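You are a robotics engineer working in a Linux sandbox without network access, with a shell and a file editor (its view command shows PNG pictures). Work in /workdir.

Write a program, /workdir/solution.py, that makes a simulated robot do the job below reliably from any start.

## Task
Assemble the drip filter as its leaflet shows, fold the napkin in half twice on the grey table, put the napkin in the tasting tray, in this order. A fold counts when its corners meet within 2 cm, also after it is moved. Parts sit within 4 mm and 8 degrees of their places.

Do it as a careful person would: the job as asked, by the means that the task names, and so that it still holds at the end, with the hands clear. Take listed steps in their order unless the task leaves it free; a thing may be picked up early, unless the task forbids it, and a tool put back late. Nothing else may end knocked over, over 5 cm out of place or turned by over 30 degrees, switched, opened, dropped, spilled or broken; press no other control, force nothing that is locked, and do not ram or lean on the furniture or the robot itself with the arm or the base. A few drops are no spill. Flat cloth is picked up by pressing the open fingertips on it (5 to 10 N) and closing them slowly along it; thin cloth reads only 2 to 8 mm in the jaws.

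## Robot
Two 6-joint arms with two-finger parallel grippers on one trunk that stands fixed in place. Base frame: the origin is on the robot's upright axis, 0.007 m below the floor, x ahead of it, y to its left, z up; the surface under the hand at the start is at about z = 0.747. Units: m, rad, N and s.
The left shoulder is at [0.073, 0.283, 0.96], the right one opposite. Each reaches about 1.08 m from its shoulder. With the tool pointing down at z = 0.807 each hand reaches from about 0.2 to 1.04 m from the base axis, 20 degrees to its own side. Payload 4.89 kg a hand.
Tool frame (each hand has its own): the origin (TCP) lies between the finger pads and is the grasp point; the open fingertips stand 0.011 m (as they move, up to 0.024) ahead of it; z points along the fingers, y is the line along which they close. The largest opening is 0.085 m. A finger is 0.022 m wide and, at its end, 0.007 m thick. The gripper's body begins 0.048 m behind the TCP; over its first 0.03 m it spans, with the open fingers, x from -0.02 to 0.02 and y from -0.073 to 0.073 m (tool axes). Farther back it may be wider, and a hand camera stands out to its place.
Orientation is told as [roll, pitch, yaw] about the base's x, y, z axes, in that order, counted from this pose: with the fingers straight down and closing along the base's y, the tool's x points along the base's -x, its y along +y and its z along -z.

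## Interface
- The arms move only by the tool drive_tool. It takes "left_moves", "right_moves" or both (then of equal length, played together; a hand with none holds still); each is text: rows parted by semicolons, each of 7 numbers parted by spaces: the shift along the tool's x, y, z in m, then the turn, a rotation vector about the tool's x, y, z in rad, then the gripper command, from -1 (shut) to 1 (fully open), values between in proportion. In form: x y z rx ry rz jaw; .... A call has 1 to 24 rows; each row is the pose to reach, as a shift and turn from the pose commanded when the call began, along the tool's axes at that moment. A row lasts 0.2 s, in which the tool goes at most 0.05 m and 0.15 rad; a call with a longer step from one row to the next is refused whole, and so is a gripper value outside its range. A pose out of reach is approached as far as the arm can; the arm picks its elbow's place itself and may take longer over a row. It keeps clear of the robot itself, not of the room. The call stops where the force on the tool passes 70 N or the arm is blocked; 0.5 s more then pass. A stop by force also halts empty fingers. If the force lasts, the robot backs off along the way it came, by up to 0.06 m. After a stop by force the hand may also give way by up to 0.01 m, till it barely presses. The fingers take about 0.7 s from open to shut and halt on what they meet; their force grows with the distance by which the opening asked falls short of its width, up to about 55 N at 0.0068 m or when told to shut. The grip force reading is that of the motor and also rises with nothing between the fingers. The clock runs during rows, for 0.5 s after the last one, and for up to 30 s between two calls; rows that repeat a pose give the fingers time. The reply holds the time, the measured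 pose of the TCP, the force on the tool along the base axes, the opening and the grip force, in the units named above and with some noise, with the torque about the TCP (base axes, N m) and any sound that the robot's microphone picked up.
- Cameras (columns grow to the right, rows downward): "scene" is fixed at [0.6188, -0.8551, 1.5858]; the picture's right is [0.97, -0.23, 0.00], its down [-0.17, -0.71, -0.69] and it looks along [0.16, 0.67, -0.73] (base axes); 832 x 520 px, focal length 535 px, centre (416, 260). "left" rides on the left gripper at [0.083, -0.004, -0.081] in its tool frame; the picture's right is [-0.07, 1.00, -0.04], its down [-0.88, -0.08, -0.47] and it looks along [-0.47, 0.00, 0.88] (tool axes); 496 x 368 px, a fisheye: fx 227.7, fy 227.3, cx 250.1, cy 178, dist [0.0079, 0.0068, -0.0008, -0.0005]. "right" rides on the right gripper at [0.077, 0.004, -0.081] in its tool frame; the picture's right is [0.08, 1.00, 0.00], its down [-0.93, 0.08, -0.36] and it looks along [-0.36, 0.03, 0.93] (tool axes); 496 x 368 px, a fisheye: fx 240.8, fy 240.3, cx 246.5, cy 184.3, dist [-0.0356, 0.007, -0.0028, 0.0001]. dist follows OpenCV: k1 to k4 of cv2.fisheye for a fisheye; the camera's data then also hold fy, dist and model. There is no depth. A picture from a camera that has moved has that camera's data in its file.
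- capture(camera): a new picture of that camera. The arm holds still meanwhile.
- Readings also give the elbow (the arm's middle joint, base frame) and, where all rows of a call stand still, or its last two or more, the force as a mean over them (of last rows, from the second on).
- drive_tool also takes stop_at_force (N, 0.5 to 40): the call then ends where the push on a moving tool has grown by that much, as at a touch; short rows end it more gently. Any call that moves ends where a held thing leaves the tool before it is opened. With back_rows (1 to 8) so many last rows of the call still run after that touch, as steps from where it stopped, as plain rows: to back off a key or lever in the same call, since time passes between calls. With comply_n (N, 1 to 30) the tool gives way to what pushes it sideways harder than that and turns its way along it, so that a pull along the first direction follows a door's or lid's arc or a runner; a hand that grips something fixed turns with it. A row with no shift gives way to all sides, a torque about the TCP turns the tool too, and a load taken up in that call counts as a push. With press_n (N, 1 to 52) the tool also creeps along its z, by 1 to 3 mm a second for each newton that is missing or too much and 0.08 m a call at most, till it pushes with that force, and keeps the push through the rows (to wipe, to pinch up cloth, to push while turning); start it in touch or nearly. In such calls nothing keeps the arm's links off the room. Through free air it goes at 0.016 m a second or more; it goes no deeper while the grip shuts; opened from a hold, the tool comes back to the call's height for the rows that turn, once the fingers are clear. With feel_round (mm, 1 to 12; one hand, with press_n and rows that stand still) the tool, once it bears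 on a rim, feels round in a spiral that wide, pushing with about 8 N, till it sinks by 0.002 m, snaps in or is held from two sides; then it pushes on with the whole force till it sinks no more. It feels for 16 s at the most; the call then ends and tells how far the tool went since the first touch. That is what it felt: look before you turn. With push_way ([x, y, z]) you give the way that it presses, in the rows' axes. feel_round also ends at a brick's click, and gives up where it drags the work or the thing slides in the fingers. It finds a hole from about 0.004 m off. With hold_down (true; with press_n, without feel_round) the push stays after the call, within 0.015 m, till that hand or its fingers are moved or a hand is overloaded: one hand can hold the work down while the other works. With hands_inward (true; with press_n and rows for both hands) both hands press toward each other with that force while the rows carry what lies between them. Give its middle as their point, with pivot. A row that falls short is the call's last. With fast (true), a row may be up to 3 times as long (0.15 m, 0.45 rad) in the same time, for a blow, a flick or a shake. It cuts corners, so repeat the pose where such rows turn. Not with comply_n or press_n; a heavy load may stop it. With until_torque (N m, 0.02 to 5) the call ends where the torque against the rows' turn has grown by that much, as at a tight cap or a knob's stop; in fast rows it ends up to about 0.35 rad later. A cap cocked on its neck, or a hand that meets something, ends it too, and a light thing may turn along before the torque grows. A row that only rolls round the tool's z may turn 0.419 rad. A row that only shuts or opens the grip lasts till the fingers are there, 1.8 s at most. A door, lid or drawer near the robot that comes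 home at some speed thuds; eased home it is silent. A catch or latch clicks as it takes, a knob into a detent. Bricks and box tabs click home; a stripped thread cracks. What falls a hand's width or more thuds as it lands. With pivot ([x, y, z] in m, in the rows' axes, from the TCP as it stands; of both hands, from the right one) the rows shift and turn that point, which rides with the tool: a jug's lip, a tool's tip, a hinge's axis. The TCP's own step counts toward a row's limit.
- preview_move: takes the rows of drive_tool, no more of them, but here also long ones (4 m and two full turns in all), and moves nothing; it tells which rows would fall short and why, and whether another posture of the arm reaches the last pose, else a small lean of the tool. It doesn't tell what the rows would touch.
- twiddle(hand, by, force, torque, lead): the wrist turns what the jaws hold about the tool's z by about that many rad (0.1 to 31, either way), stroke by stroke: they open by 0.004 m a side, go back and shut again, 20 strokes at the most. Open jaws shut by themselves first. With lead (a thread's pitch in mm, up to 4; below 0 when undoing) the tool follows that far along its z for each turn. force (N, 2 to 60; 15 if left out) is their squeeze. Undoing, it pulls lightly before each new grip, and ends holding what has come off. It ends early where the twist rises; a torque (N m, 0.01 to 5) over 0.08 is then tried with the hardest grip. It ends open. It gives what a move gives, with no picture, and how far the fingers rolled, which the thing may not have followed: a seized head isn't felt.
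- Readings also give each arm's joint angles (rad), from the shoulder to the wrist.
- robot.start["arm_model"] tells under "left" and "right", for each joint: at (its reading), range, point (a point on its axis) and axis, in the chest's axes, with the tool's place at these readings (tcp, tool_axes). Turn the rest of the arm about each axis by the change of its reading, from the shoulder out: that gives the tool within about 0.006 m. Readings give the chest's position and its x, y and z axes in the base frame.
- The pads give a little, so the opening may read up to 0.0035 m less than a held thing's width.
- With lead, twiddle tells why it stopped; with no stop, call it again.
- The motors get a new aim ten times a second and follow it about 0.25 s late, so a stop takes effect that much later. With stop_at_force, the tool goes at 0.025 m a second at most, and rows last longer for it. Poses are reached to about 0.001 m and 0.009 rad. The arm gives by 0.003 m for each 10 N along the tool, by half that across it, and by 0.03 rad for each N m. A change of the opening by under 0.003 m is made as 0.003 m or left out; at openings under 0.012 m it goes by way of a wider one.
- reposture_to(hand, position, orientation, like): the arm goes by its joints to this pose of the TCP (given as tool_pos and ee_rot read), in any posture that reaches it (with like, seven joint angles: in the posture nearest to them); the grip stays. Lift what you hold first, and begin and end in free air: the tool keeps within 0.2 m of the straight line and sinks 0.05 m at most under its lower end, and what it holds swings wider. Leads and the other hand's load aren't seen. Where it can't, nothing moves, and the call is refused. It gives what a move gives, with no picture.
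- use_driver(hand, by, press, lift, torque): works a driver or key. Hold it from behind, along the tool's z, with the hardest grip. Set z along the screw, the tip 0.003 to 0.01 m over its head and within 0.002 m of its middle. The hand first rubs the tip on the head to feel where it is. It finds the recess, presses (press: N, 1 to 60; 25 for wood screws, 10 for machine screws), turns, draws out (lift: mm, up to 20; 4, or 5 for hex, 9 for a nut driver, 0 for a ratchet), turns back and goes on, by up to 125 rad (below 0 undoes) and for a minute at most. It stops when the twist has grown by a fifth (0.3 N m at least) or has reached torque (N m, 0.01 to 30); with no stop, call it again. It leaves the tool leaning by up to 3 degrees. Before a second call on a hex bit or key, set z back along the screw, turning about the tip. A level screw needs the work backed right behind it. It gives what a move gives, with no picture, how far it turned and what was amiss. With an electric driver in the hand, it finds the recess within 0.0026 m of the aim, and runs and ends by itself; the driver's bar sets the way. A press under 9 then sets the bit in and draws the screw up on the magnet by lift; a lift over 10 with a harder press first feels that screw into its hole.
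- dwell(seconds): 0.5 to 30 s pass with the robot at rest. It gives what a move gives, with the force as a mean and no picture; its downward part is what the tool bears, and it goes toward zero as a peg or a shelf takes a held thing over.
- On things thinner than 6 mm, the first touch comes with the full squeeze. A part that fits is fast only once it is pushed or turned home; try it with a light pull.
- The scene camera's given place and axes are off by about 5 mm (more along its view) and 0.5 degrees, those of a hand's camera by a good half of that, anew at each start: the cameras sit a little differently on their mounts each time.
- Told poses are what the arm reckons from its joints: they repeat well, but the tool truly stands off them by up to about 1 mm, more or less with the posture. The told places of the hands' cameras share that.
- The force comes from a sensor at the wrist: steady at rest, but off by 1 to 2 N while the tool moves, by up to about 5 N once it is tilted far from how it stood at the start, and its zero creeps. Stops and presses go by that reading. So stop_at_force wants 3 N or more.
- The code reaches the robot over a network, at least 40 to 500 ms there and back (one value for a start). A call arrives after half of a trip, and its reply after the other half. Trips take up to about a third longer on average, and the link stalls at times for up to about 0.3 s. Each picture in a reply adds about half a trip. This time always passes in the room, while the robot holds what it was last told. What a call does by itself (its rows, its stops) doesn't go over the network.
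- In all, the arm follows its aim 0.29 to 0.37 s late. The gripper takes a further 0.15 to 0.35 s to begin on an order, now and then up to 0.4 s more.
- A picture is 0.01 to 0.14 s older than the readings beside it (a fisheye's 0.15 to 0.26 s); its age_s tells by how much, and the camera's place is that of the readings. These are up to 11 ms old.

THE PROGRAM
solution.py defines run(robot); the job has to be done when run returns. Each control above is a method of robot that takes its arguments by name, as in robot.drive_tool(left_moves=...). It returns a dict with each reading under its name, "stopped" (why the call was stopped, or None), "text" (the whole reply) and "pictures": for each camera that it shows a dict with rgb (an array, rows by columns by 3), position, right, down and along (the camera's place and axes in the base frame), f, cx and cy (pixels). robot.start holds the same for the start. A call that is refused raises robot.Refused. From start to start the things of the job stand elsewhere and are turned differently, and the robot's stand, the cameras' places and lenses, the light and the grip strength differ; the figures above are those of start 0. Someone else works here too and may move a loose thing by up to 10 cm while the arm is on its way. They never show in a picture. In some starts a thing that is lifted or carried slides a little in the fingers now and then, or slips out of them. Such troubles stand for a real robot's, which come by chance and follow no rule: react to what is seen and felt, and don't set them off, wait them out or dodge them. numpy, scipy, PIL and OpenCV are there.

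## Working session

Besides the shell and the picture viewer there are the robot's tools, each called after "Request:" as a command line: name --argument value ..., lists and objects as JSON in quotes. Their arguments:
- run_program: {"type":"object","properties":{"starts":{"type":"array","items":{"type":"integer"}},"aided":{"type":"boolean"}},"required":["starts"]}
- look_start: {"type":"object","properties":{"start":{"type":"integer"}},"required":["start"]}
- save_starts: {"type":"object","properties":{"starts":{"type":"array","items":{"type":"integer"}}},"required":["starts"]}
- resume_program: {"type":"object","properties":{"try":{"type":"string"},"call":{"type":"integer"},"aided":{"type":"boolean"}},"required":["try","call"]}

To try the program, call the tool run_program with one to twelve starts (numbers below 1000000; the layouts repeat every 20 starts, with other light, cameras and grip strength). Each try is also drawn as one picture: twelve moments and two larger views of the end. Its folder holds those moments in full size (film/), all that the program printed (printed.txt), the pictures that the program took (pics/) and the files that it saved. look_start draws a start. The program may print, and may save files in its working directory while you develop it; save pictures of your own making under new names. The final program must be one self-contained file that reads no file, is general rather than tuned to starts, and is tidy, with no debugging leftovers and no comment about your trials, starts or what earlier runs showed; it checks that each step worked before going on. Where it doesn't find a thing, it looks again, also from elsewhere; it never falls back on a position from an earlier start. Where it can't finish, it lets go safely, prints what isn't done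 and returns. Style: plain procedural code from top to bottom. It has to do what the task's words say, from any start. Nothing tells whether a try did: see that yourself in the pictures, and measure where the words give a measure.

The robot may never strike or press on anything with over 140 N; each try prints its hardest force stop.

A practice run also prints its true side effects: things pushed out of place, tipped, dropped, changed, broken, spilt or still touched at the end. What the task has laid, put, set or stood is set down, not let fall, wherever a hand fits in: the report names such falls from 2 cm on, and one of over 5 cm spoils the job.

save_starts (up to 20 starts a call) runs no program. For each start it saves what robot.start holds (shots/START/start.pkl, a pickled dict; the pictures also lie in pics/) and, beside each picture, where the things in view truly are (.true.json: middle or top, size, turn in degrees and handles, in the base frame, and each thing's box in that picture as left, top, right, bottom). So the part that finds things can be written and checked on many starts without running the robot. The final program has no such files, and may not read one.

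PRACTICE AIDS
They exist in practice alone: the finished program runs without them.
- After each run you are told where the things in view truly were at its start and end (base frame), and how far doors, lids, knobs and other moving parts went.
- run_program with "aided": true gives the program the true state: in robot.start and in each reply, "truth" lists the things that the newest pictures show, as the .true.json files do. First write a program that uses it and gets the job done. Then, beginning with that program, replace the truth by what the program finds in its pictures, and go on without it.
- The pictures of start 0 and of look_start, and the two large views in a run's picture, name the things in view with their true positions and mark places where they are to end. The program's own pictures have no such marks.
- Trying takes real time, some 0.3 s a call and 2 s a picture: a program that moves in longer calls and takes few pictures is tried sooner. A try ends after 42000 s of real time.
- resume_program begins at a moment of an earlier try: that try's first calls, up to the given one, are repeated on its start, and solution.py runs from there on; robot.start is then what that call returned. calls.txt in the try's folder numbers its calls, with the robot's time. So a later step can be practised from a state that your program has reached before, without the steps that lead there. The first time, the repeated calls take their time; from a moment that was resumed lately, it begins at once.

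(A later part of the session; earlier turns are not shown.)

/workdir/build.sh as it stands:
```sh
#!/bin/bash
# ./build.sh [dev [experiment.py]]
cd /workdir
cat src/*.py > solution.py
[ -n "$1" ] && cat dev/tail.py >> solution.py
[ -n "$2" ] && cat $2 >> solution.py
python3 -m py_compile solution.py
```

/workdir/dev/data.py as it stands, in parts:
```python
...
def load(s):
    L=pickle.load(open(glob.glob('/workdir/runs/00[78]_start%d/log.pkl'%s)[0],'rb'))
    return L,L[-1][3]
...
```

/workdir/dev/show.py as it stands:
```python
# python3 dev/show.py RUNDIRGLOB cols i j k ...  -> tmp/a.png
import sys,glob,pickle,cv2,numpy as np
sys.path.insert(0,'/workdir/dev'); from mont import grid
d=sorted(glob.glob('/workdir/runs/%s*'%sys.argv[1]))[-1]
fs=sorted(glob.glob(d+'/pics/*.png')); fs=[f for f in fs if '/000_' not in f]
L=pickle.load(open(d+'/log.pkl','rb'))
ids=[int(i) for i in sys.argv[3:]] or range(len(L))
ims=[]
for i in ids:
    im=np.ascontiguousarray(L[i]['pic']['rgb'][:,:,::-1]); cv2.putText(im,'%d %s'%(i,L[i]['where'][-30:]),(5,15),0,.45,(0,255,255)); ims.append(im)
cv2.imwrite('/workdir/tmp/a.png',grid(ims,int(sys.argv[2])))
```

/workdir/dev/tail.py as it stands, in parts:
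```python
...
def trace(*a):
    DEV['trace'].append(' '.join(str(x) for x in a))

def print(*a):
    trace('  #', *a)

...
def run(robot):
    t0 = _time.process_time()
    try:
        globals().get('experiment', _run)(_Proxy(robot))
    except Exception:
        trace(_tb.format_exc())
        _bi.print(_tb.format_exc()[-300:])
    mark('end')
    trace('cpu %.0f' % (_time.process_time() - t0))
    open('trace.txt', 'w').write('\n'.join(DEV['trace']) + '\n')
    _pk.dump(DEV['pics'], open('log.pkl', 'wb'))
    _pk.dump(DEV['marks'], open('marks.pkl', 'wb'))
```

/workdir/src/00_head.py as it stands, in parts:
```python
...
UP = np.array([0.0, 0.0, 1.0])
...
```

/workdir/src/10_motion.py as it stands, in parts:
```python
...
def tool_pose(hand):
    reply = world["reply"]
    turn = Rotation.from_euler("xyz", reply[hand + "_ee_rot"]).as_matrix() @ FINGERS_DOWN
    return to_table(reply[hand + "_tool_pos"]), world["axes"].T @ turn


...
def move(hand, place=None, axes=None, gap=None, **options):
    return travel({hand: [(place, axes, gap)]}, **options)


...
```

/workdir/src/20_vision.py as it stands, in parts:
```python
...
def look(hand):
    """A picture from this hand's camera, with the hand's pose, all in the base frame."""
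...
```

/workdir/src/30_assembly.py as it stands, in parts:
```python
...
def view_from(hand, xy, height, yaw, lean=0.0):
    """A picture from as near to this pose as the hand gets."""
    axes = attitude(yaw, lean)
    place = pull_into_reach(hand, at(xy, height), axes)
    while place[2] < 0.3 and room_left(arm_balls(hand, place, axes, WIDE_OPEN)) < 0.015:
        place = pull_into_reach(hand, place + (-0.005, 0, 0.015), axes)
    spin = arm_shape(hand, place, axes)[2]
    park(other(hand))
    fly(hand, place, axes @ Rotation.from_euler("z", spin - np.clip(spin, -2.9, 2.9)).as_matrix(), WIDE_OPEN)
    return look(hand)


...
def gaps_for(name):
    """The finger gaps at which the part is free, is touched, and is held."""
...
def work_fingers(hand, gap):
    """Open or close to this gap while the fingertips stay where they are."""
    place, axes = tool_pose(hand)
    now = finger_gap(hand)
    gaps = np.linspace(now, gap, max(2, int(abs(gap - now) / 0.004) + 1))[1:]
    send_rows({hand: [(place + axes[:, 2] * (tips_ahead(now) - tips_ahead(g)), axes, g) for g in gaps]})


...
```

Request:
run_program --starts '[20,21,30,38]' --aided true

```text
start 20: the program ran to its end; ended at 221 s after 109 calls; force stops 0; side effects: none; picture: runs/011_start20/film.png
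truly, at the start (base frame, m): coaster middle [0.932, 0.117, 0.753], turned -28.0 degrees; tasting glass middle [0.859, 0.391, 0.785], turned -75.0 degrees; filter plate middle [0.64, 0.238, 0.755], turned 139.0 degrees; filter cup middle [0.915, 0.199, 0.771], turned -176.0 degrees; filter press middle [0.691, 0.343, 0.766], turned 3.0 degrees; filter lid middle [0.594, 0.333, 0.76], turned 37.0 degrees; napkin middle [0.814, -0.053, 0.763], its own corners [[0.787, -0.008, 0.748], [0.835, 0.042, 0.764], [0.899, -0.027, 0.749], [0.724, -0.156, 0.748]], 31% lying open; grey table top [0.942, -0.001, 0.747], turned -78.0 degrees; tasting tray top [0.867, -0.36, 0.752], turned -78.0 degrees; tower lid middle [0.572, 0.465, 0.761], turned -71.0 degrees; drip spreader middle [0.684, 0.545, 0.756], turned -84.0 degrees; water vessel middle [0.606, 0.595, 0.787], turned -111.0 degrees; coffee cylinder middle [0.828, 0.562, 0.776], turned -54.0 degrees
truly, at the end (base frame, m): coaster middle [0.901, 0.344, 0.753], turned -16.0 degrees; tasting glass middle [0.796, 0.284, 0.785], turned -70.0 degrees; filter plate middle [0.64, 0.238, 0.755], turned 139.0 degrees; filter cup middle [0.915, 0.199, 0.771], turned -176.0 degrees; filter press middle [0.691, 0.343, 0.766], turned 3.0 degrees; filter lid middle [0.594, 0.333, 0.76], turned 37.0 degrees; napkin middle [0.814, -0.053, 0.763], its own corners [[0.787, -0.008, 0.748], [0.835, 0.042, 0.764], [0.899, -0.027, 0.749], [0.724, -0.156, 0.748]], 31% lying open; grey table top [0.942, -0.001, 0.747], turned -78.0 degrees; tasting tray top [0.867, -0.36, 0.752], turned -78.0 degrees; coffee cylinder middle [0.828, 0.562, 0.776], turned -54.0 degrees; drip filter leaflet middle [1.123, 0.179, 0.881], turned -76.0 degrees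; drip spreader middle [0.684, 0.545, 0.756], turned -84.0 degrees; drip flask middle [0.797, 0.647, 0.779], turned -123.0 degrees; tower lid middle [0.572, 0.465, 0.761], turned -71.0 degrees; ceramic filter middle [0.678, 0.619, 0.786], turned -95.0 degrees; water vessel middle [0.606, 0.595, 0.787], turned -111.0 degrees
 ~~~~~~~~^^
  File "solution.py", line 886, in wrapped
    return fn(*a, **k)
  File "solution.py", line 810, in assemble
    need(world["fails"] < 3, "too many")
    ~~~~^^^^^^^^^^^^^^^^^^^^^^^^^^^^^^^^
  File "solution.py", line 22, in need
    raise RuntimeError(complaint)
RuntimeError: too many

start 21: the program ran to its end; ended at 283 s after 154 calls; force stops 0; side effects: none; picture: runs/011_start21/film.png
truly, at the start (base frame, m): coaster middle [0.883, -0.217, 0.745], turned 8.0 degrees; tasting glass middle [0.803, 0.074, 0.78], turned 91.0 degrees; filter plate middle [0.649, -0.033, 0.747], turned 79.0 degrees; filter cup middle [0.793, -0.008, 0.765], turned 93.0 degrees; filter press middle [1.009, -0.011, 0.759], turned 173.0 degrees; filter lid middle [0.739, -0.179, 0.753], turned 1.0 degrees; napkin middle [0.768, -0.386, 0.752], its own corners [[0.743, -0.342, 0.738], [0.806, -0.292, 0.746], [0.874, -0.362, 0.738], [0.673, -0.476, 0.738]], 33% lying open; grey table top [0.897, -0.352, 0.738], turned -99.0 degrees; tasting tray top [0.75, -0.667, 0.742], turned -92.0 degrees; tasting tray middle [0.75, -0.667, 0.751], turned -92.0 degrees; tower lid middle [0.715, 0.188, 0.752], turned -91.0 degrees
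truly, at the end (base frame, m): coaster middle [0.867, 0.074, 0.745], turned 34.0 degrees; tasting glass middle [0.716, 0.092, 0.78], turned 101.0 degrees; filter plate middle [0.649, -0.033, 0.747], turned 79.0 degrees; filter cup middle [0.793, -0.008, 0.765], turned 93.0 degrees; filter press middle [1.009, -0.011, 0.759], turned 173.0 degrees; filter lid middle [0.739, -0.179, 0.753], turned 1.0 degrees; napkin middle [0.768, -0.386, 0.752], its own corners [[0.743, -0.342, 0.738], [0.806, -0.292, 0.746], [0.874, -0.362, 0.738], [0.673, -0.476, 0.738]], 33% lying open; grey table top [0.897, -0.352, 0.738], turned -99.0 degrees; tasting tray top [0.75, -0.667, 0.742], turned -92.0 degrees; coffee cylinder middle [0.924, 0.145, 0.767], turned -127.0 degrees; tower lid middle [0.715, 0.188, 0.752], turned -91.0 degrees; drip spreader middle [0.831, 0.258, 0.747], turned -149.0 degrees; ceramic filter middle [0.886, 0.321, 0.772], turned -150.0 degrees; drip flask middle [0.99, 0.308, 0.773], turned -87.0 degrees; water vessel middle [0.734, 0.363, 0.778], turned -95.0 degrees; tower pillar middle [0.805, 0.399, 0.766], turned -91.0 degrees
 ~~~~~~~~^^
  File "solution.py", line 886, in wrapped
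    return fn(*a, **k)
  File "solution.py", line 810, in assemble
    need(world["fails"] < 3, "too many")
    ~~~~^^^^^^^^^^^^^^^^^^^^^^^^^^^^^^^^
  File "solution.py", line 22, in need
    raise RuntimeError(complaint)
RuntimeError: too many

start 30: the program ran to its end; ended at 250 s after 134 calls; force stops 0; side effects: none; picture: runs/011_start30/film.png
truly, at the start (base frame, m): coaster middle [0.771, 0.063, 0.755], turned -40.0 degrees; tasting glass middle [0.64, 0.079, 0.789], turned -64.0 degrees; filter plate middle [0.96, -0.075, 0.757], turned -54.0 degrees; filter cup middle [0.844, 0.242, 0.774], turned 42.0 degrees; filter press middle [0.634, 0.21, 0.769], turned -128.0 degrees; filter lid middle [0.863, 0.057, 0.762], turned 76.0 degrees; napkin middle [0.824, -0.182, 0.765], its own corners [[0.791, -0.15, 0.748], [0.853, -0.09, 0.748], [0.942, -0.176, 0.748], [0.756, -0.311, 0.748]], 32% lying open; grey table top [0.914, -0.171, 0.748], turned -92.0 degrees; tasting tray top [0.752, -0.501, 0.753], turned -92.0 degrees; tasting tray middle [0.752, -0.501, 0.761], turned -92.0 degrees; tower lid middle [0.71, 0.371, 0.762], turned -121.0 degrees; drip spreader middle [0.796, 0.416, 0.757], turned -55.0 degrees
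truly, at the end (base frame, m): coaster middle [0.919, 0.246, 0.755], turned -25.0 degrees; tasting glass middle [0.64, 0.079, 0.789], turned -64.0 degrees; filter plate middle [0.96, -0.075, 0.757], turned -54.0 degrees; filter cup middle [0.779, 0.244, 0.774], turned 41.0 degrees; filter press middle [0.634, 0.21, 0.769], turned -128.0 degrees; filter lid middle [0.863, 0.057, 0.762], turned 76.0 degrees; napkin middle [0.824, -0.182, 0.765], its own corners [[0.791, -0.15, 0.748], [0.853, -0.09, 0.748], [0.942, -0.176, 0.748], [0.756, -0.311, 0.748]], 32% lying open; grey table top [0.914, -0.171, 0.748], turned -92.0 degrees; tasting tray top [0.752, -0.501, 0.753], turned -92.0 degrees; coffee cylinder middle [0.865, 0.367, 0.775], turned -53.0 degrees; drip spreader middle [0.796, 0.416, 0.757], turned -55.0 degrees; drip flask middle [0.918, 0.48, 0.779], turned -111.0 degrees; tower lid middle [0.71, 0.371, 0.762], turned -121.0 degrees; ceramic filter middle [0.828, 0.489, 0.783], turned -117.0 degrees; drip filter leaflet middle [1.15, 0.017, 0.881], turned -89.0 degrees; water vessel middle [0.711, 0.529, 0.783], turned -112.0 degrees
 ~~~~~~~~^^
  File "solution.py", line 886, in wrapped
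    return fn(*a, **k)
  File "solution.py", line 810, in assemble
    need(world["fails"] < 3, "too many")
    ~~~~^^^^^^^^^^^^^^^^^^^^^^^^^^^^^^^^
  File "solution.py", line 22, in need
    raise RuntimeError(complaint)
RuntimeError: too many

start 38: the program ran to its end; ended at 206 s after 99 calls; force stops 0; side effects: none; picture: runs/011_start38/film.png
truly, at the start (base frame, m): coaster middle [0.788, -0.119, 0.752], turned 169.0 degrees; tasting glass middle [0.993, 0.135, 0.784], turned -41.0 degrees; filter plate middle [0.701, 0.132, 0.754], turned -167.0 degrees; filter cup middle [0.998, -0.025, 0.77], turned -16.0 degrees; filter press middle [0.746, 0.05, 0.765], turned 132.0 degrees; filter lid middle [0.822, 0.01, 0.759], turned 105.0 degrees; napkin middle [0.814, -0.275, 0.762], its own corners [[0.794, -0.242, 0.746], [0.853, -0.191, 0.746], [0.919, -0.271, 0.763], [0.727, -0.361, 0.746]], 25% lying open; grey table top [0.939, -0.269, 0.745], turned -94.0 degrees; tasting tray top [0.759, -0.6, 0.75], turned -103.0 degrees; tower lid middle [0.693, 0.28, 0.759], turned -123.0 degrees; tasting tray middle [0.759, -0.6, 0.758], turned -103.0 degrees; water vessel middle [0.767, 0.39, 0.786], turned -57.0 degrees
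truly, at the end (base frame, m): coaster middle [0.88, 0.154, 0.752], turned -169.0 degrees; tasting glass middle [0.993, 0.135, 0.784], turned -41.0 degrees; filter plate middle [0.701, 0.132, 0.754], turned -167.0 degrees; filter cup middle [0.998, -0.025, 0.77], turned -16.0 degrees; filter press middle [0.746, 0.05, 0.765], turned 132.0 degrees; filter lid middle [0.822, 0.01, 0.759], turned 105.0 degrees; napkin middle [0.814, -0.275, 0.762], its own corners [[0.794, -0.242, 0.746], [0.853, -0.191, 0.746], [0.919, -0.271, 0.763], [0.727, -0.361, 0.746]], 25% lying open; grey table top [0.939, -0.269, 0.745], turned -94.0 degrees; tasting tray top [0.759, -0.6, 0.75], turned -103.0 degrees; coffee cylinder middle [0.904, 0.259, 0.773], turned -52.0 degrees; drip spreader middle [0.817, 0.326, 0.754], turned -54.0 degrees; tower lid middle [0.693, 0.28, 0.759], turned -123.0 degrees; drip flask middle [0.957, 0.381, 0.78], turned -132.0 degrees; ceramic filter middle [0.861, 0.406, 0.783], turned -134.0 degrees; water vessel middle [0.767, 0.39, 0.786], turned -57.0 degrees; drip filter leaflet middle [1.173, -0.071, 0.886], turned -93.0 degrees
 ~~~~~~~~^^
  File "solution.py", line 886, in wrapped
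    return fn(*a, **k)
  File "solution.py", line 810, in assemble
    need(world["fails"] < 3, "too many")
    ~~~~^^^^^^^^^^^^^^^^^^^^^^^^^^^^^^^^
  File "solution.py", line 22, in need
    raise RuntimeError(complaint)
RuntimeError: too many
```

```bash
cd /workdir; for d in runs/011*; do echo $d; grep "#\|Error\|cpu" $d/trace.txt | cut -c1-100 | tr '\n' ';' | sed 's/  */ /g'; echo; done
```

```text
runs/011_start20
 # left [ 0.39 -0.12]; # failed glass; # coaster high 0.0002; # coaster after [0.0031 0.0037 0. ] 0.8816812; # failed coaster; # coaster high -0.0002; # coaster after [-0.002 -0.006 0. ] 0.86630356; # failed coaster; raise RuntimeError(complaint);RuntimeError: too many;cpu 26;
runs/011_start21
 # left [ 0.25 -0.06]; # glass high 0.0000; # glass after [ 0. -0. 0.] 0.42199585; # coaster high 0.0002; # coaster after [-0.0008 -0.001 0. ] 0.8915749; # coaster high -0.0016; # coaster after [0.0027 0.0057 0. ] 0.8779701; # failed coaster; # coaster high 0.0000; # coaster after [0.0014 0.0064 0. ] 0.8715724; # failed coaster; # coaster high -0.0001; # coaster after [0.0019 0.0059 0. ] 0.87833685; # failed coaster; raise RuntimeError(complaint);RuntimeError: too many;cpu 28;
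runs/011_start30
 # left [ 0.34 -0.06]; # cup high 0.0003; # cup after [ 0.0004 -0.0007 0. ] 0.8800764; # coaster high -0.0001; # coaster after [0.001 0.0066 0. ] 0.89139897; # failed coaster; # coaster high 0.0001; # coaster after [0.0012 0.0054 0. ] 0.8685662; # failed coaster; # coaster high -0.0015; # coaster after [0.0006 0.0072 0. ] 0.87225; # failed coaster; raise RuntimeError(complaint);RuntimeError: too many;cpu 27;
runs/011_start38
 # left [ 0.26 -0.06]; # coaster high -0.0001; # coaster after [0.0018 0.0058 0. ] 0.8995149; # failed coaster; # failed coaster; # coaster high -0.0001; # coaster after [0.0013 0.0064 0. ] 0.8973702; # failed coaster; raise RuntimeError(complaint);RuntimeError: too many;cpu 27;
```

```bash
cd /workdir && sed -i 's/_bi.print(_tb.format_exc()\[-300:\])/_bi.print(_tb.format_exc().strip().split("\\n")[-1])/' dev/tail.py; grep -v view_from runs/011_start20/trace.txt | sed -n 7,48p | cut -c1-130;  python3 dev/show.py 011_start20 3 10 11 12 23 24 25
```

```text
MARK assemble0 25
  # left [ 0.39 -0.12]
26 65s fly<take:glass<bring L [ 0.2826 -0.1323  0.1391] g0.0823 F[-0.2, -0.3, 0.5] 
27 68s fly<take:glass<bring L [ 0.3568 -0.0699  0.1116] g0.0792 F[0.0, -0.2, 1.0] 
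28 pic 10 left look<look<take
29 69s take:glass<bring:glass<assemble L [ 0.3575 -0.0715  0.1022] g0.0792 F[-0.3, 0.1, 0.7] 
30 71s take:glass<bring:glass<assemble L [ 0.3579 -0.0701  0.0646] g0.0792 F[0.4, -0.1, 0.4] 
31 73s work_fingers<take:glass<bring L [ 0.3583 -0.0703  0.0702] g0.0624 F[-0.6, 0.0, -0.2] 
32 74s take:glass<bring:glass<assemble L [ 0.3582 -0.0703  0.0704] g0.0612 F[-1.1, -0.2, 0.7] 
33 pic 11 left look<look<take
34 76s take:glass<bring:glass<assemble L [ 0.3579 -0.0701  0.0846] g0.0612 F[-0.6, -0.1, -2.5] 
35 pic 12 left look<look<held_foot
36 78s fly<set_down:glass<bring L [ 0.2615 -0.1603  0.0943] g0.0577 F[-0.6, -0.6, 2.8] stopped in row 5 (left hand): the held thin
37 pic 13 left look<look<held_foot
  # failed glass
55 127s fly<take:coaster<bring L [ 0.2834 -0.2762  0.1181] g0.0725 F[0.3, 0.1, 0.2] 
56 130s fly<take:coaster<bring L [ 0.3678 -0.3527  0.0525] g0.0601 F[-0.3, 0.0, 0.5] 
57 pic 21 left look<look<take
58 131s take:coaster<bring:coaster<assemble L [ 0.3697 -0.3525  0.0438] g0.0320 F[-0.6, -0.1, 0.5] 
59 134s take:coaster<bring:coaster<assemble L [ 0.3696 -0.352   0.0295] g0.0320 F[-0.2, 0.1, 1.4] stopped in row 10 (left hand): t
60 136s work_fingers<take:coaster<bring L [ 0.3696 -0.3521  0.0284] g0.0460 F[0.5, 0.3, 2.0] 
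61 137s take:coaster<bring:coaster<assemble L [ 0.3696 -0.3522  0.0269] g0.0550 F[0.5, -0.4, 0.0] 
62 pic 22 left look<look<take
63 138s take:coaster<bring:coaster<assemble L [ 0.3697 -0.3524  0.0423] g0.0550 F[0.3, -0.7, 0.9] 
64 pic 23 left look<look<held_foot
65 142s fly<set_down:coaster<bring L [ 0.3885 -0.1197  0.0487] g0.0550 F[0.4, -0.4, 0.6] 
66 pic 24 left look<look<held_foot
67 143s set_down:coaster<bring:coaster<assemble L [ 0.3888 -0.1197  0.0368] g0.0550 F[0.1, 0.0, 0.3] 
68 145s set_down:coaster<bring:coaster<assemble L [ 0.3885 -0.1207  0.0271] g0.0550 F[-0.1, -0.2, 0.7] stopped in row 8 (left hand
  # coaster high 0.0002
69 pic 25 left look<look<set_down
70 148s work_fingers<set_down:coaster<bring L [ 0.3889 -0.1197  0.03  ] g0.0320 F[0.1, -0.5, 0.5] 
71 149s set_down:coaster<bring:coaster<assemble L [ 0.3886 -0.1203  0.0549] g0.0320 F[0.4, 0.0, 0.1] 
72 150s set_down:coaster<bring:coaster<assemble L [ 0.3886 -0.1203  0.0552] g0.0601 F[0.1, -0.2, 0.2] 
73 pic 26 left look<look<set_down
  # coaster after [0.0031 0.0037 0.    ] 0.8816812
  # failed coaster
91 200s fly<take:coaster<bring L [ 0.3009 -0.1562  0.1235] g0.0722 F[0.1, 0.1, 0.0] 
92 202s fly<take:coaster<bring L [ 0.3932 -0.1156  0.0532] g0.0597 F[-0.4, -0.3, 0.7] 
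93 pic 34 left look<look<take
94 204s take:coaster<bring:coaster<assemble L [ 0.3926 -0.1166  0.0423] g0.0316 F[-0.1, 0.0, 0.5] 
95 207s take:coaster<bring:coaster<assemble L [ 0.3926 -0.1163  0.029 ] g0.0320 F[-0.3, -0.1, 1.4] stopped in row 9 (left hand): t
```

View /workdir/tmp/a.png

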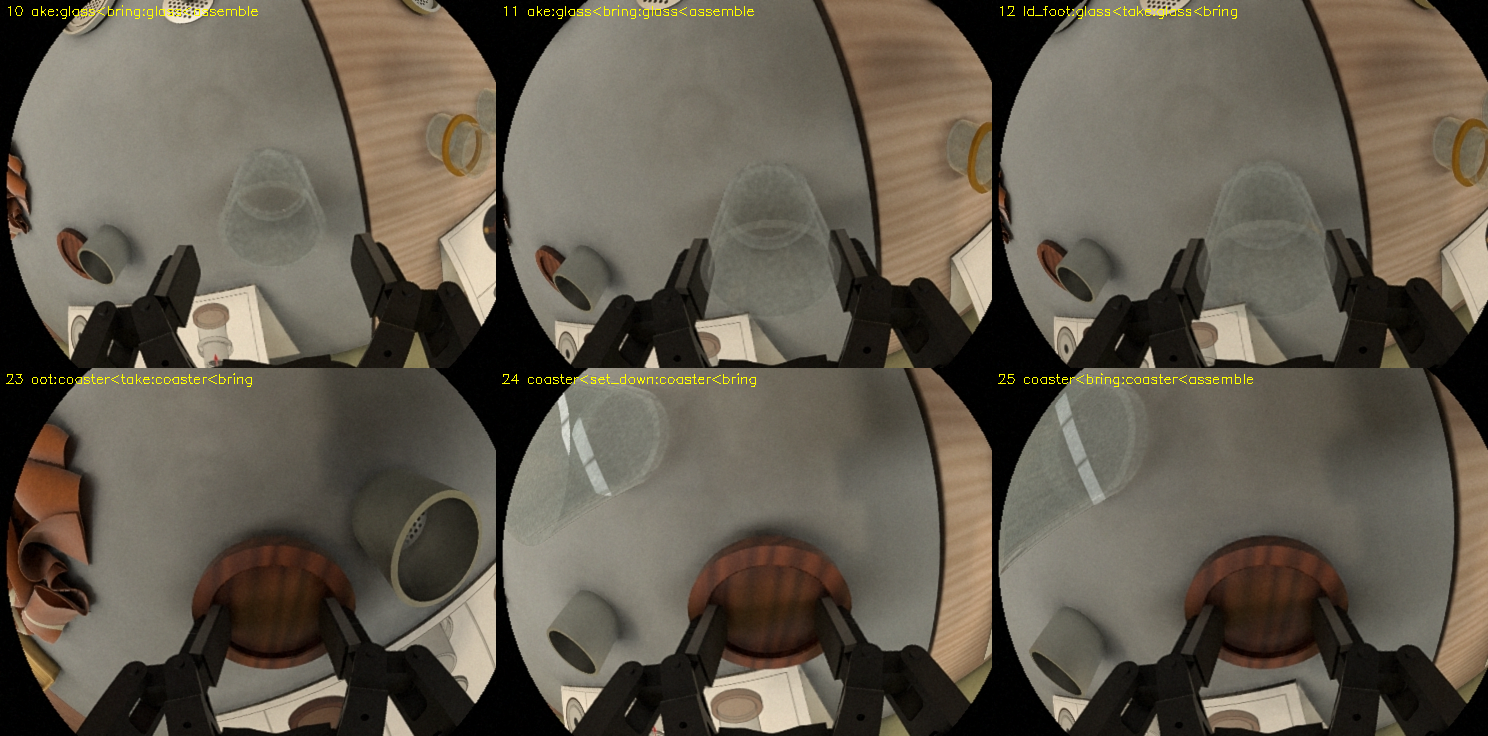

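```bash
cd /workdir && grep "^36 " runs/011_start20/trace.txt; grep -h "held thing" runs/011*/trace.txt | cut -c1-60; grep -v view_from runs/011_start38/trace.txt | grep -B12 -m2 "failed" | tail -13 | cut -c1-250; python3 - <<'EOF'
import pickle
L=pickle.load(open('/workdir/runs/011_start20/log.pkl','rb'))
for i in (11,12,13,14,15,16): print(L[i]['truth']['tasting glass'])
EOF
python3 dev/show.py 011_start20 3 12 13 14
```

```text
36 78s fly<set_down:glass<bring L [ 0.2615 -0.1603  0.0943] g0.0577 F[-0.6, -0.6, 2.8] stopped in row 5 (left hand): the held thing left the tool; the commanded pose is now the measured one
36 78s fly<set_down:glass<bring L [ 0.2615 -0.1603  0.0943] 
39 82s set_down:coaster<bring:coaster<assemble L [ 0.2604 -0.0614  0.0269] g0.0572 F[0.0, 0.3, 1.6] stopped in row 8 (left hand): the force on the tool changed by as much as was asked; the commanded pose now lies on the row's line, as far along as th
  # coaster high -0.0001
40 pic 14 left look<look<set_down
41 84s work_fingers<set_down:coaster<bring L [ 0.2598 -0.0612  0.0303] g0.0346 F[-1.0, 0.7, 0.0] 
42 85s set_down:coaster<bring:coaster<assemble L [ 0.2597 -0.0613  0.0554] g0.0346 F[0.0, 0.3, 0.3] 
43 86s set_down:coaster<bring:coaster<assemble L [ 0.2597 -0.0614  0.0555] g0.0605 F[0.1, -0.1, -0.2] 
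44 pic 15 left look<look<set_down
  # coaster after [0.0018 0.0058 0.    ] 0.8995149
  # failed coaster
62 134s fly<take:coaster<bring L [ 0.2328 -0.1229  0.1086] g0.0731 F[0.1, -0.9, 0.5] 
63 137s fly<take:coaster<bring L [ 0.2614 -0.054   0.0524] g0.0612 F[-0.1, 0.3, 0.2] 
64 pic 23 left look<look<take
  # failed coaster
{'name': 'tasting glass', 'centre': [0.859, 0.392, 0.785], 'size': [0.062, 0.062, 0.075], 'yaw': -75.0, 'tilt': 0, 'foot_top_z': [0.747, 0.822], 'call': 33}
{'name': 'tasting glass', 'centre': [0.859, 0.392, 0.799], 'size': [0.062, 0.062, 0.075], 'yaw': -75.0, 'tilt': 0, 'foot_top_z': [0.761, 0.837], 'call': 35}
{'name': 'tasting glass', 'centre': [0.797, 0.284, 0.785], 'size': [0.062, 0.062, 0.075], 'yaw': -70.0, 'tilt': 0, 'foot_top_z': [0.747, 0.822], 'call': 37}
{'name': 'tasting glass', 'centre': [0.796, 0.284, 0.785], 'size': [0.062, 0.062, 0.075], 'yaw': -70.0, 'tilt': 0, 'foot_top_z': [0.747, 0.822], 'call': 40}
{'name': 'tasting glass', 'centre': [0.796, 0.284, 0.785], 'size': [0.062, 0.062, 0.075], 'yaw': -70.0, 'tilt': 0, 'foot_top_z': [0.747, 0.822], 'call': 42}
{'name': 'tasting glass', 'centre': [0.796, 0.284, 0.785], 'size': [0.062, 0.062, 0.075], 'yaw': -70.0, 'tilt': 0, 'foot_top_z': [0.747, 0.822], 'call': 44}
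```

View /workdir/tmp/a.png

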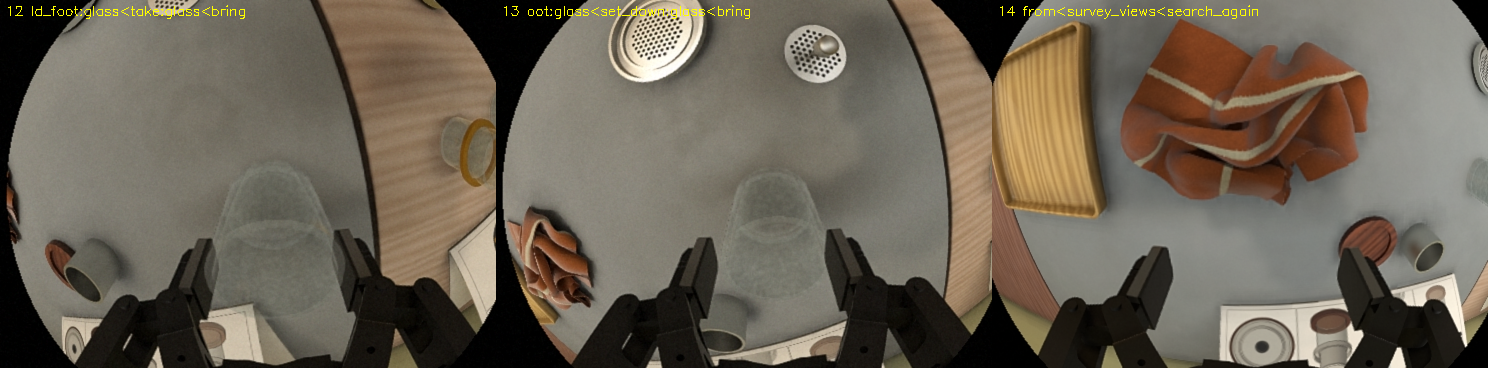

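```bash
cd /workdir && python3 - <<'EOF'
p='src/30_assembly.py'; s=open(p).read()
s=s.replace('''    look(hand)
    work_fingers(hand, gaps_for(name)[0])''','''    move(hand, tool_pose(hand)[0] + 0.0012 * UP)
    work_fingers(hand, gaps_for(name)[0])''')
open(p,'w').write(s)
EOF
./build.sh dev
```

```text
(no output)
```

Request:
run_program --starts '[20,21,30,38]' --aided true

```text
start 20: the program ran to its end; ended at 245 s after 152 calls; force stops 0; side effects: phin cup was dropped, not set down; picture: runs/012_start20/film.png
truly, at the start (base frame, m): coaster middle [0.932, 0.117, 0.753], turned -28.0 degrees; tasting glass middle [0.859, 0.391, 0.785], turned -75.0 degrees; filter plate middle [0.64, 0.238, 0.755], turned 139.0 degrees; filter cup middle [0.915, 0.199, 0.771], turned -176.0 degrees; filter press middle [0.691, 0.343, 0.766], turned 3.0 degrees; filter lid middle [0.594, 0.333, 0.76], turned 37.0 degrees; napkin middle [0.814, -0.053, 0.763], its own corners [[0.787, -0.008, 0.748], [0.835, 0.042, 0.764], [0.899, -0.027, 0.749], [0.724, -0.156, 0.748]], 31% lying open; grey table top [0.942, -0.001, 0.747], turned -78.0 degrees; tasting tray top [0.867, -0.36, 0.752], turned -78.0 degrees; tower lid middle [0.572, 0.465, 0.761], turned -71.0 degrees; drip spreader middle [0.684, 0.545, 0.756], turned -84.0 degrees; water vessel middle [0.606, 0.595, 0.787], turned -111.0 degrees; coffee cylinder middle [0.828, 0.562, 0.776], turned -54.0 degrees
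truly, at the end (base frame, m): coaster middle [0.903, 0.35, 0.753], turned -13.0 degrees; tasting glass middle [0.902, 0.351, 0.79], turned -75.0 degrees; filter plate middle [0.903, 0.35, 0.83], turned 152.0 degrees; filter cup middle [0.787, 0.285, 0.771], turned -166.0 degrees; filter press middle [0.834, 0.309, 0.76], turned -66.0 degrees; filter lid middle [0.594, 0.333, 0.76], turned 37.0 degrees; napkin middle [0.814, -0.053, 0.763], its own corners [[0.787, -0.008, 0.748], [0.835, 0.042, 0.764], [0.899, -0.027, 0.749], [0.724, -0.156, 0.748]], 31% lying open; grey table top [0.942, -0.001, 0.747], turned -78.0 degrees; tasting tray top [0.867, -0.36, 0.752], turned -78.0 degrees; tower lid middle [0.572, 0.465, 0.761], turned -71.0 degrees; drip spreader middle [0.684, 0.545, 0.756], turned -84.0 degrees; coffee cylinder middle [0.828, 0.562, 0.776], turned -54.0 degrees; drip filter leaflet middle [1.123, 0.179, 0.881], turned -76.0 degrees; water vessel middle [0.606, 0.595, 0.787], turned -111.0 degrees; ceramic filter middle [0.678, 0.619, 0.786], turned -95.0 degrees; drip flask middle [0.797, 0.647, 0.779], turned -123.0 degrees
RuntimeError: the press isn't to be seen standing on the table

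start 21: the program ran to its end; ended at 301 s after 167 calls; force stops 0; side effects: none; picture: runs/012_start21/film.png
truly, at the start (base frame, m): coaster middle [0.883, -0.217, 0.745], turned 8.0 degrees; tasting glass middle [0.803, 0.074, 0.78], turned 91.0 degrees; filter plate middle [0.649, -0.033, 0.747], turned 79.0 degrees; filter cup middle [0.793, -0.008, 0.765], turned 93.0 degrees; filter press middle [1.009, -0.011, 0.759], turned 173.0 degrees; filter lid middle [0.739, -0.179, 0.753], turned 1.0 degrees; napkin middle [0.768, -0.386, 0.752], its own corners [[0.743, -0.342, 0.738], [0.806, -0.292, 0.746], [0.874, -0.362, 0.738], [0.673, -0.476, 0.738]], 33% lying open; grey table top [0.897, -0.352, 0.738], turned -99.0 degrees; tasting tray top [0.75, -0.667, 0.742], turned -92.0 degrees; tasting tray middle [0.75, -0.667, 0.751], turned -92.0 degrees; tower lid middle [0.715, 0.188, 0.752], turned -91.0 degrees
truly, at the end (base frame, m): coaster middle [0.866, 0.072, 0.745], turned 33.0 degrees; tasting glass middle [0.866, 0.072, 0.786], turned 104.0 degrees; filter plate middle [0.866, 0.073, 0.831], turned 93.0 degrees; filter cup middle [0.793, -0.008, 0.765], turned 93.0 degrees; filter press middle [1.009, -0.011, 0.759], turned 173.0 degrees; filter lid middle [0.739, -0.179, 0.753], turned 1.0 degrees; napkin middle [0.768, -0.386, 0.752], its own corners [[0.743, -0.342, 0.738], [0.806, -0.292, 0.746], [0.874, -0.362, 0.738], [0.673, -0.476, 0.738]], 33% lying open; grey table top [0.897, -0.352, 0.738], turned -99.0 degrees; tasting tray top [0.75, -0.667, 0.742], turned -92.0 degrees; coffee cylinder middle [0.924, 0.145, 0.767], turned -127.0 degrees; drip spreader middle [0.831, 0.258, 0.747], turned -149.0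 degrees; tower lid middle [0.715, 0.188, 0.752], turned -91.0 degrees; ceramic filter middle [0.886, 0.321, 0.772], turned -150.0 degrees; drip flask middle [0.99, 0.308, 0.773], turned -87.0 degrees; water vessel middle [0.734, 0.363, 0.778], turned -95.0 degrees; tower pillar middle [0.805, 0.399, 0.766], turned -91.0 degrees
RuntimeError: too many

start 30: the program ran to its end; ended at 269 s after 175 calls; force stops 0; side effects: none; picture: runs/012_start30/film.png
truly, at the start (base frame, m): coaster middle [0.771, 0.063, 0.755], turned -40.0 degrees; tasting glass middle [0.64, 0.079, 0.789], turned -64.0 degrees; filter plate middle [0.96, -0.075, 0.757], turned -54.0 degrees; filter cup middle [0.844, 0.242, 0.774], turned 42.0 degrees; filter press middle [0.634, 0.21, 0.769], turned -128.0 degrees; filter lid middle [0.863, 0.057, 0.762], turned 76.0 degrees; napkin middle [0.824, -0.182, 0.765], its own corners [[0.791, -0.15, 0.748], [0.853, -0.09, 0.748], [0.942, -0.176, 0.748], [0.756, -0.311, 0.748]], 32% lying open; grey table top [0.914, -0.171, 0.748], turned -92.0 degrees; tasting tray top [0.752, -0.501, 0.753], turned -92.0 degrees; tasting tray middle [0.752, -0.501, 0.761], turned -92.0 degrees; tower lid middle [0.71, 0.371, 0.762], turned -121.0 degrees; drip spreader middle [0.796, 0.416, 0.757], turned -55.0 degrees
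truly, at the end (base frame, m): coaster middle [0.919, 0.24, 0.755], turned -25.0 degrees; tasting glass middle [0.919, 0.24, 0.795], turned -46.0 degrees; filter plate middle [0.919, 0.239, 0.838], turned 135.0 degrees; filter cup middle [0.919, 0.24, 0.864], turned 42.0 degrees; filter lid middle [0.919, 0.24, 0.899], turned 88.0 degrees; napkin middle [0.824, -0.182, 0.765], its own corners [[0.791, -0.15, 0.748], [0.853, -0.09, 0.748], [0.942, -0.176, 0.748], [0.756, -0.311, 0.748]], 32% lying open; grey table top [0.914, -0.171, 0.748], turned -92.0 degrees; tasting tray top [0.752, -0.501, 0.753], turned -92.0 degrees; coffee cylinder middle [0.865, 0.367, 0.775], turned -53.0 degrees; drip spreader middle [0.796, 0.416, 0.757], turned -55.0 degrees; drip flask middle [0.918, 0.48, 0.779], turned -111.0 degrees; tower lid middle [0.71, 0.371, 0.762], turned -121.0 degrees; ceramic filter middle [0.828, 0.489, 0.783], turned -117.0 degrees; drip filter leaflet middle [1.15, 0.017, 0.881], turned -89.0 degrees; water vessel middle [0.711, 0.529, 0.783], turned -112.0 degrees; tasting tray middle [0.752, -0.501, 0.761], turned -92.0 degrees

start 38: the program ran to its end; ended at 320 s after 195 calls; force stops 0; side effects: none; picture: runs/012_start38/film.png
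truly, at the start (base frame, m): coaster middle [0.788, -0.119, 0.752], turned 169.0 degrees; tasting glass middle [0.993, 0.135, 0.784], turned -41.0 degrees; filter plate middle [0.701, 0.132, 0.754], turned -167.0 degrees; filter cup middle [0.998, -0.025, 0.77], turned -16.0 degrees; filter press middle [0.746, 0.05, 0.765], turned 132.0 degrees; filter lid middle [0.822, 0.01, 0.759], turned 105.0 degrees; napkin middle [0.814, -0.275, 0.762], its own corners [[0.794, -0.242, 0.746], [0.853, -0.191, 0.746], [0.919, -0.271, 0.763], [0.727, -0.361, 0.746]], 25% lying open; grey table top [0.939, -0.269, 0.745], turned -94.0 degrees; tasting tray top [0.759, -0.6, 0.75], turned -103.0 degrees; tower lid middle [0.693, 0.28, 0.759], turned -123.0 degrees; tasting tray middle [0.759, -0.6, 0.758], turned -103.0 degrees; water vessel middle [0.767, 0.39, 0.786], turned -57.0 degrees
truly, at the end (base frame, m): coaster middle [0.877, 0.148, 0.752], turned -173.0 degrees; tasting glass middle [0.877, 0.148, 0.79], turned 37.0 degrees; filter plate middle [0.878, 0.147, 0.831], turned -163.0 degrees; filter cup middle [0.878, 0.147, 0.855], turned 119.0 degrees; filter lid middle [0.878, 0.147, 0.888], turned 116.0 degrees; napkin middle [0.814, -0.275, 0.762], its own corners [[0.794, -0.242, 0.746], [0.853, -0.191, 0.746], [0.919, -0.271, 0.763], [0.727, -0.361, 0.746]], 25% lying open; grey table top [0.939, -0.269, 0.745], turned -94.0 degrees; tasting tray top [0.759, -0.6, 0.75], turned -103.0 degrees; coffee cylinder middle [0.904, 0.259, 0.773], turned -52.0 degrees; drip spreader middle [0.817, 0.326, 0.754], turned -54.0 degrees; tower lid middle [0.693, 0.28, 0.759], turned -123.0 degrees; drip flask middle [0.957, 0.381, 0.78], turned -132.0 degrees; water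 vessel middle [0.767, 0.39, 0.786], turned -57.0 degrees; ceramic filter middle [0.861, 0.406, 0.783], turned -134.0 degrees; drip filter leaflet middle [1.173, -0.071, 0.886], turned -93.0 degrees; knurled dome nut middle [0.697, 0.469, 0.756], turned -82.0 degrees
```

```bash
cd /workdir; cat > dev/sum.sh <<'EOF'
for d in /workdir/runs/$1*; do echo -n "${d##*/}: "; grep "#\|^RuntimeError\|^[A-Za-z]*Error\|cpu\|held thing" $d/trace.txt | sed 's/^[0-9]* [0-9]*s \([^ ]*\) .*held thing.*/LOST \1/' | cut -c1-160 | tr '\n' ';' | sed 's/  */ /g; s/# //g'; echo; done
EOF
bash dev/sum.sh 012
```

```text
012_start20:  left [ 0.39 -0.12]; glass high -0.0000; glass after [0.0001 0.0004 0. ] 0.32506022; coaster high -0.0001; coaster after [ 0. -0. 0.] 0.87298304; glass high 0.0005; glass after [ 0.0001 -0. 0. ] 0.4329045; plate high 0.0006; plate after [0.0001 0.0006 0. ] 0.69619364; cup high 0.0015; cup after [ 0.0006 -0.0001 0. ] 0.7259989; press high -0.0026; press after [-0.0072 0.0062 0. ] 0.18529654; failed press;RuntimeError: the press isn't to be seen standing on the table;cpu 16;
012_start21:  left [ 0.25 -0.06]; glass high -0.0001; glass after [ 0.0023 -0. 0. ] 0.33964247; failed coaster; coaster high 0.0003; coaster after [ 0.0004 -0.001 0. ] 0.8882497; failed coaster; coaster high -0.0001; coaster after [0.0007 0.0015 0. ] 0.8824354; glass high -0.0000; glass after [ 0.0008 -0.0005 0. ] 0.52174205; plate high -0.0042; plate after [0.0002 0.003 0. ] 0.6170714; failed plate;RuntimeError: too many;cpu 28;
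012_start30:  left [ 0.34 -0.06]; cup high 0.0000; cup after [-0.0006 0. 0. ] 0.874754; coaster high -0.0015; coaster after [-0.0002 0.0005 0. ] 0.8769405; glass high 0.0001; glass after [0.0005 0.0001 0. ] 0.4824235; plate high -0.0029; plate after [0.0002 0.0002 0. ] 0.7604834; plate high -0.0001; plate after [ 0. -0.0002 0. ] 0.66388416; cup high -0.0019; cup after [-0.0006 0.0003 0. ] 0.7642254; press high -0.0028; press after [-0.0011 0.0002 0. ] 0.25873113; lid high -0.0029; lid after [-0.0021 0.0011 0. ] 0.64059836;cpu 15;
012_start38:  left [ 0.26 -0.06]; coaster high 0.0002; coaster after [-0.0003 -0.0003 0. ] 0.8993598; glass high 0.0003; glass after [-0.001 -0.0001 0. ] 0.5676663; glass high 0.0000; glass after [ 0.0005 -0.0006 0. ] 0.5678536; plate high 0.0014; plate after [-0.0009 0.0005 0. ] 0.6603319; cup high 0.0001; cup after [-0.0007 -0.0002 0. ] 0.8228636; failed cup; cup high 0.0017; cup after [-0.0001 0.0002 0. ] 0.77592754; press high -0.0025; press after [-0.0006 -0. 0. ] 0.39082944; lid high -0.0023; lid after [-0.0008 -0. 0. ] 0.767387;cpu 18;
```

```bash
cd /workdir && grep -v view_from runs/012_start20/trace.txt | grep -A24 "cup high" | cut -c1-170; grep -v view_from runs/012_start21/trace.txt | grep -B3 -A1 "failed" | cut -c1-150
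```

```text
  # cup high 0.0015
112 169s set_down:cup<bring:cup<assemble L [ 0.3916 -0.1201  0.1318] g0.0519 F[0.2, 0.1, 0.1] 
113 171s work_fingers<set_down:cup<bring L [ 0.3917 -0.1206  0.1278] g0.0690 F[0.1, -0.2, 0.6] 
114 173s set_down:cup<bring:cup<assemble L [ 0.3915 -0.1204  0.1728] g0.0690 F[-0.1, 0.2, -0.2] 
115 174s set_down:cup<bring:cup<assemble L [ 0.3914 -0.1204  0.1728] g0.0690 F[-0.3, 0.5, 0.2] 
116 pic 34 left look<look<set_down
  # cup after [ 0.0006 -0.0001  0.    ] 0.7259989
117 176s fly<take:press<bring L [ 0.1826 -0.0806  0.0812] g0.0605 F[0.2, -0.3, 0.5] 
118 pic 35 left look<look<take
119 178s take:press<bring:press<assemble L [ 0.1823 -0.0816  0.0707] g0.0191 F[0.3, 0.4, 0.5] 
120 180s take:press<bring:press<assemble L [ 0.1834 -0.0816  0.051 ] g0.0191 F[-0.3, 0.1, 0.7] 
121 181s work_fingers<take:press<bring L [ 0.1834 -0.0816  0.0509] g0.0125 F[0.0, 0.0, 0.6] 
122 183s take:press<bring:press<assemble L [ 0.1834 -0.0816  0.0509] g0.0125 F[0.0, 0.2, 0.3] 
123 pic 36 left look<look<take
124 185s take:press<bring:press<assemble L [ 0.1833 -0.0817  0.0663] g0.0125 F[0.0, 0.1, -0.4] 
125 pic 37 left look<look<held_foot
126 188s fly<set_down:press<bring L [ 0.3903 -0.1197  0.1981] g0.0125 F[-0.3, -0.5, -0.1] 
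127 pic 38 left look<look<held_foot
128 189s set_down:press<bring:press<assemble L [ 0.3903 -0.1198  0.1872] g0.0125 F[0.4, -0.5, 0.3] 
129 192s set_down:press<bring:press<assemble L [ 0.3909 -0.1196  0.1594] g0.0125 F[0.0, -0.2, 0.7] 
130 196s set_down:press<bring:press<assemble L [ 0.391  -0.1196  0.1352] g0.0125 F[-0.4, -0.2, 0.9] stopped in row 14 (left hand): the force on the tool changed by as muc
  # press high -0.0026
131 197s set_down:press<bring:press<assemble L [ 0.3909 -0.1195  0.1361] g0.0125 F[-0.1, 0.2, 0.4] 
132 198s work_fingers<set_down:press<bring L [ 0.3909 -0.1195  0.136 ] g0.0191 F[0.2, 0.0, 0.0] 
133 200s set_down:press<bring:press<assemble L [ 0.3904 -0.1194  0.1665] g0.0191 F[-0.3, -0.1, -0.1] 
45 90s fly<park<take L [-0.2128  0.286   0.3234] g0.0847 F[0.2, 0.1, -0.4] 
46 93s fly<take:coaster<bring R [ 0.3129 -0.339   0.0523] g0.0601 F[-0.2, -0.3, 0.3] 
47 pic 15 right look<look<take
  # failed coaster
64 135s fly<park<take L [-0.0135  0.0529  0.2505] g0.0847 F[-0.1, 0.0, -0.1] 
--
93 pic 30 left look<look<held_foot
94 185s fly<set_down:coaster<bring L [ 0.2507 -0.0614  0.0504] g0.0605 F[0.0, 0.1, 0.3] 
95 pic 31 left look<look<held_foot
  # failed coaster
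113 234s fly<take:coaster<bring L [ 0.1415 -0.3009  0.1113] g0.0724 F[0.7, 0.2, 0.0] 
--
166 301s set_down:plate<bring:plate<assemble L [ 0.2498 -0.0588  0.1412] g0.0605 F[-0.2, 0.9, -1.0] 
167 pic 53 left look<look<set_down
  # plate after [0.0002 0.003  0.    ] 0.6170714
  # failed plate
Traceback (most recent call last):
```

```bash
cd /workdir && grep "^13[3-6] " runs/012_start20/trace.txt | cut -c1-200; python3 - <<'EOF'
import pickle
L=pickle.load(open('/workdir/runs/012_start20/log.pkl','rb'))
for i in (38,39,40): print(L[i]['truth']['filter cup'],L[i]['truth']['filter press'])
L=pickle.load(open('/workdir/runs/012_start21/log.pkl','rb'))
for i in (15,30,31): print(L[i]['truth']['coaster'])
for i in range(49,54): print(L[i]['where'],L[i]['truth']['filter plate'],L[i]['pic']['tcp'])
EOF
python3 dev/show.py 012_start21 3 15 31 53; cp tmp/a.png tmp/b.png;  python3 dev/show.py 012_start20 3 38 39 40; python3 -c "
import cv2,numpy as np
cv2.imwrite('tmp/a.png',np.vstack([cv2.imread('tmp/a.png'),cv2.imread('tmp/b.png')]))"
```

```text
133 200s set_down:press<bring:press<assemble L [ 0.3904 -0.1194  0.1665] g0.0191 F[-0.3, -0.1, -0.1] 
134 206s set_down:press<bring:press<assemble L [ 0.3905 -0.1194  0.166 ] g0.0351 F[-0.3, -0.1, 0.0] 
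135 pic 39 left look<look<set_down
136 209s fly<park<view_from L [-0.0141  0.1025  0.3141] g0.0363 F[-0.1, -0.2, 0.0] 
{'name': 'filter cup', 'centre': [0.903, 0.35, 0.854], 'size': [0.053, 0.053, 0.048], 'yaw': -163.0, 'tilt': 0, 'foot_top_z': [0.83, 0.878], 'call': 127} {'name': 'filter press', 'centre': [0.902, 0.35, 0.914], 'size': [0.045, 0.045, 0.039], 'yaw': 5.0, 'tilt': 1, 'foot_top_z': [0.895, 0.934], 'call': 127}
{'name': 'filter cup', 'centre': [0.9, 0.351, 0.883], 'size': [0.053, 0.053, 0.048], 'yaw': -163.0, 'tilt': 6, 'foot_top_z': [0.855, 0.911], 'call': 135} {'name': 'filter press', 'centre': [0.9, 0.351, 0.882], 'size': [0.045, 0.045, 0.039], 'yaw': 3.0, 'tilt': 5, 'foot_top_z': [0.86, 0.904], 'call': 135}
{'name': 'filter cup', 'centre': [0.457, 0.481, 1.031], 'size': [0.053, 0.053, 0.048], 'yaw': -158.0, 'tilt': 7, 'foot_top_z': [1.003, 1.059], 'call': 138} {'name': 'filter press', 'centre': [0.457, 0.481, 1.031], 'size': [0.045, 0.045, 0.039], 'yaw': 8.0, 'tilt': 5, 'foot_top_z': [1.009, 1.053], 'call': 138}
{'name': 'coaster', 'centre': [0.928, -0.181, 0.745], 'size': [0.092, 0.092, 0.014], 'yaw': 8.0, 'tilt': 0, 'foot_top_z': [0.738, 0.752], 'call': 47}
{'name': 'coaster', 'centre': [0.646, -0.243, 0.745], 'size': [0.092, 0.092, 0.014], 'yaw': 8.0, 'tilt': 0, 'foot_top_z': [0.738, 0.752], 'call': 93}
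{'name': 'coaster', 'centre': [0.646, -0.243, 0.745], 'size': [0.092, 0.092, 0.014], 'yaw': 8.0, 'tilt': 0, 'foot_top_z': [0.738, 0.752], 'call': 95}
take:plate<bring:plate<assemble {'name': 'filter plate', 'centre': [0.649, -0.033, 0.747], 'size': [0.086, 0.086, 0.018], 'yaw': 79.0, 'tilt': 0, 'foot_top_z': [0.738, 0.756], 'call': 151} [ 0.6499 -0.036   0.7919]
take:plate<bring:plate<assemble {'name': 'filter plate', 'centre': [0.649, -0.033, 0.748], 'size': [0.086, 0.086, 0.018], 'yaw': 79.0, 'tilt': 1, 'foot_top_z': [0.738, 0.758], 'call': 156} [ 0.6486 -0.0327  0.7698]
held_foot:plate<take:plate<bring {'name': 'filter plate', 'centre': [0.649, -0.033, 0.763], 'size': [0.086, 0.086, 0.018], 'yaw': 79.0, 'tilt': 1, 'foot_top_z': [0.753, 0.773], 'call': 158} [ 0.6487 -0.0327  0.7851]
held_foot:plate<set_down:plate<bring {'name': 'filter plate', 'centre': [0.866, 0.07, 0.854], 'size': [0.086, 0.086, 0.018], 'yaw': 94.0, 'tilt': 1, 'foot_top_z': [0.844, 0.863], 'call': 160} [0.866  0.0703 0.8756]
set_down:plate<bring:plate<assemble {'name': 'filter plate', 'centre': [0.866, 0.073, 0.831], 'size': [0.086, 0.086, 0.018], 'yaw': 93.0, 'tilt': 0, 'foot_top_z': [0.822, 0.84], 'call': 167} [0.8645 0.0701 0.8783]
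```

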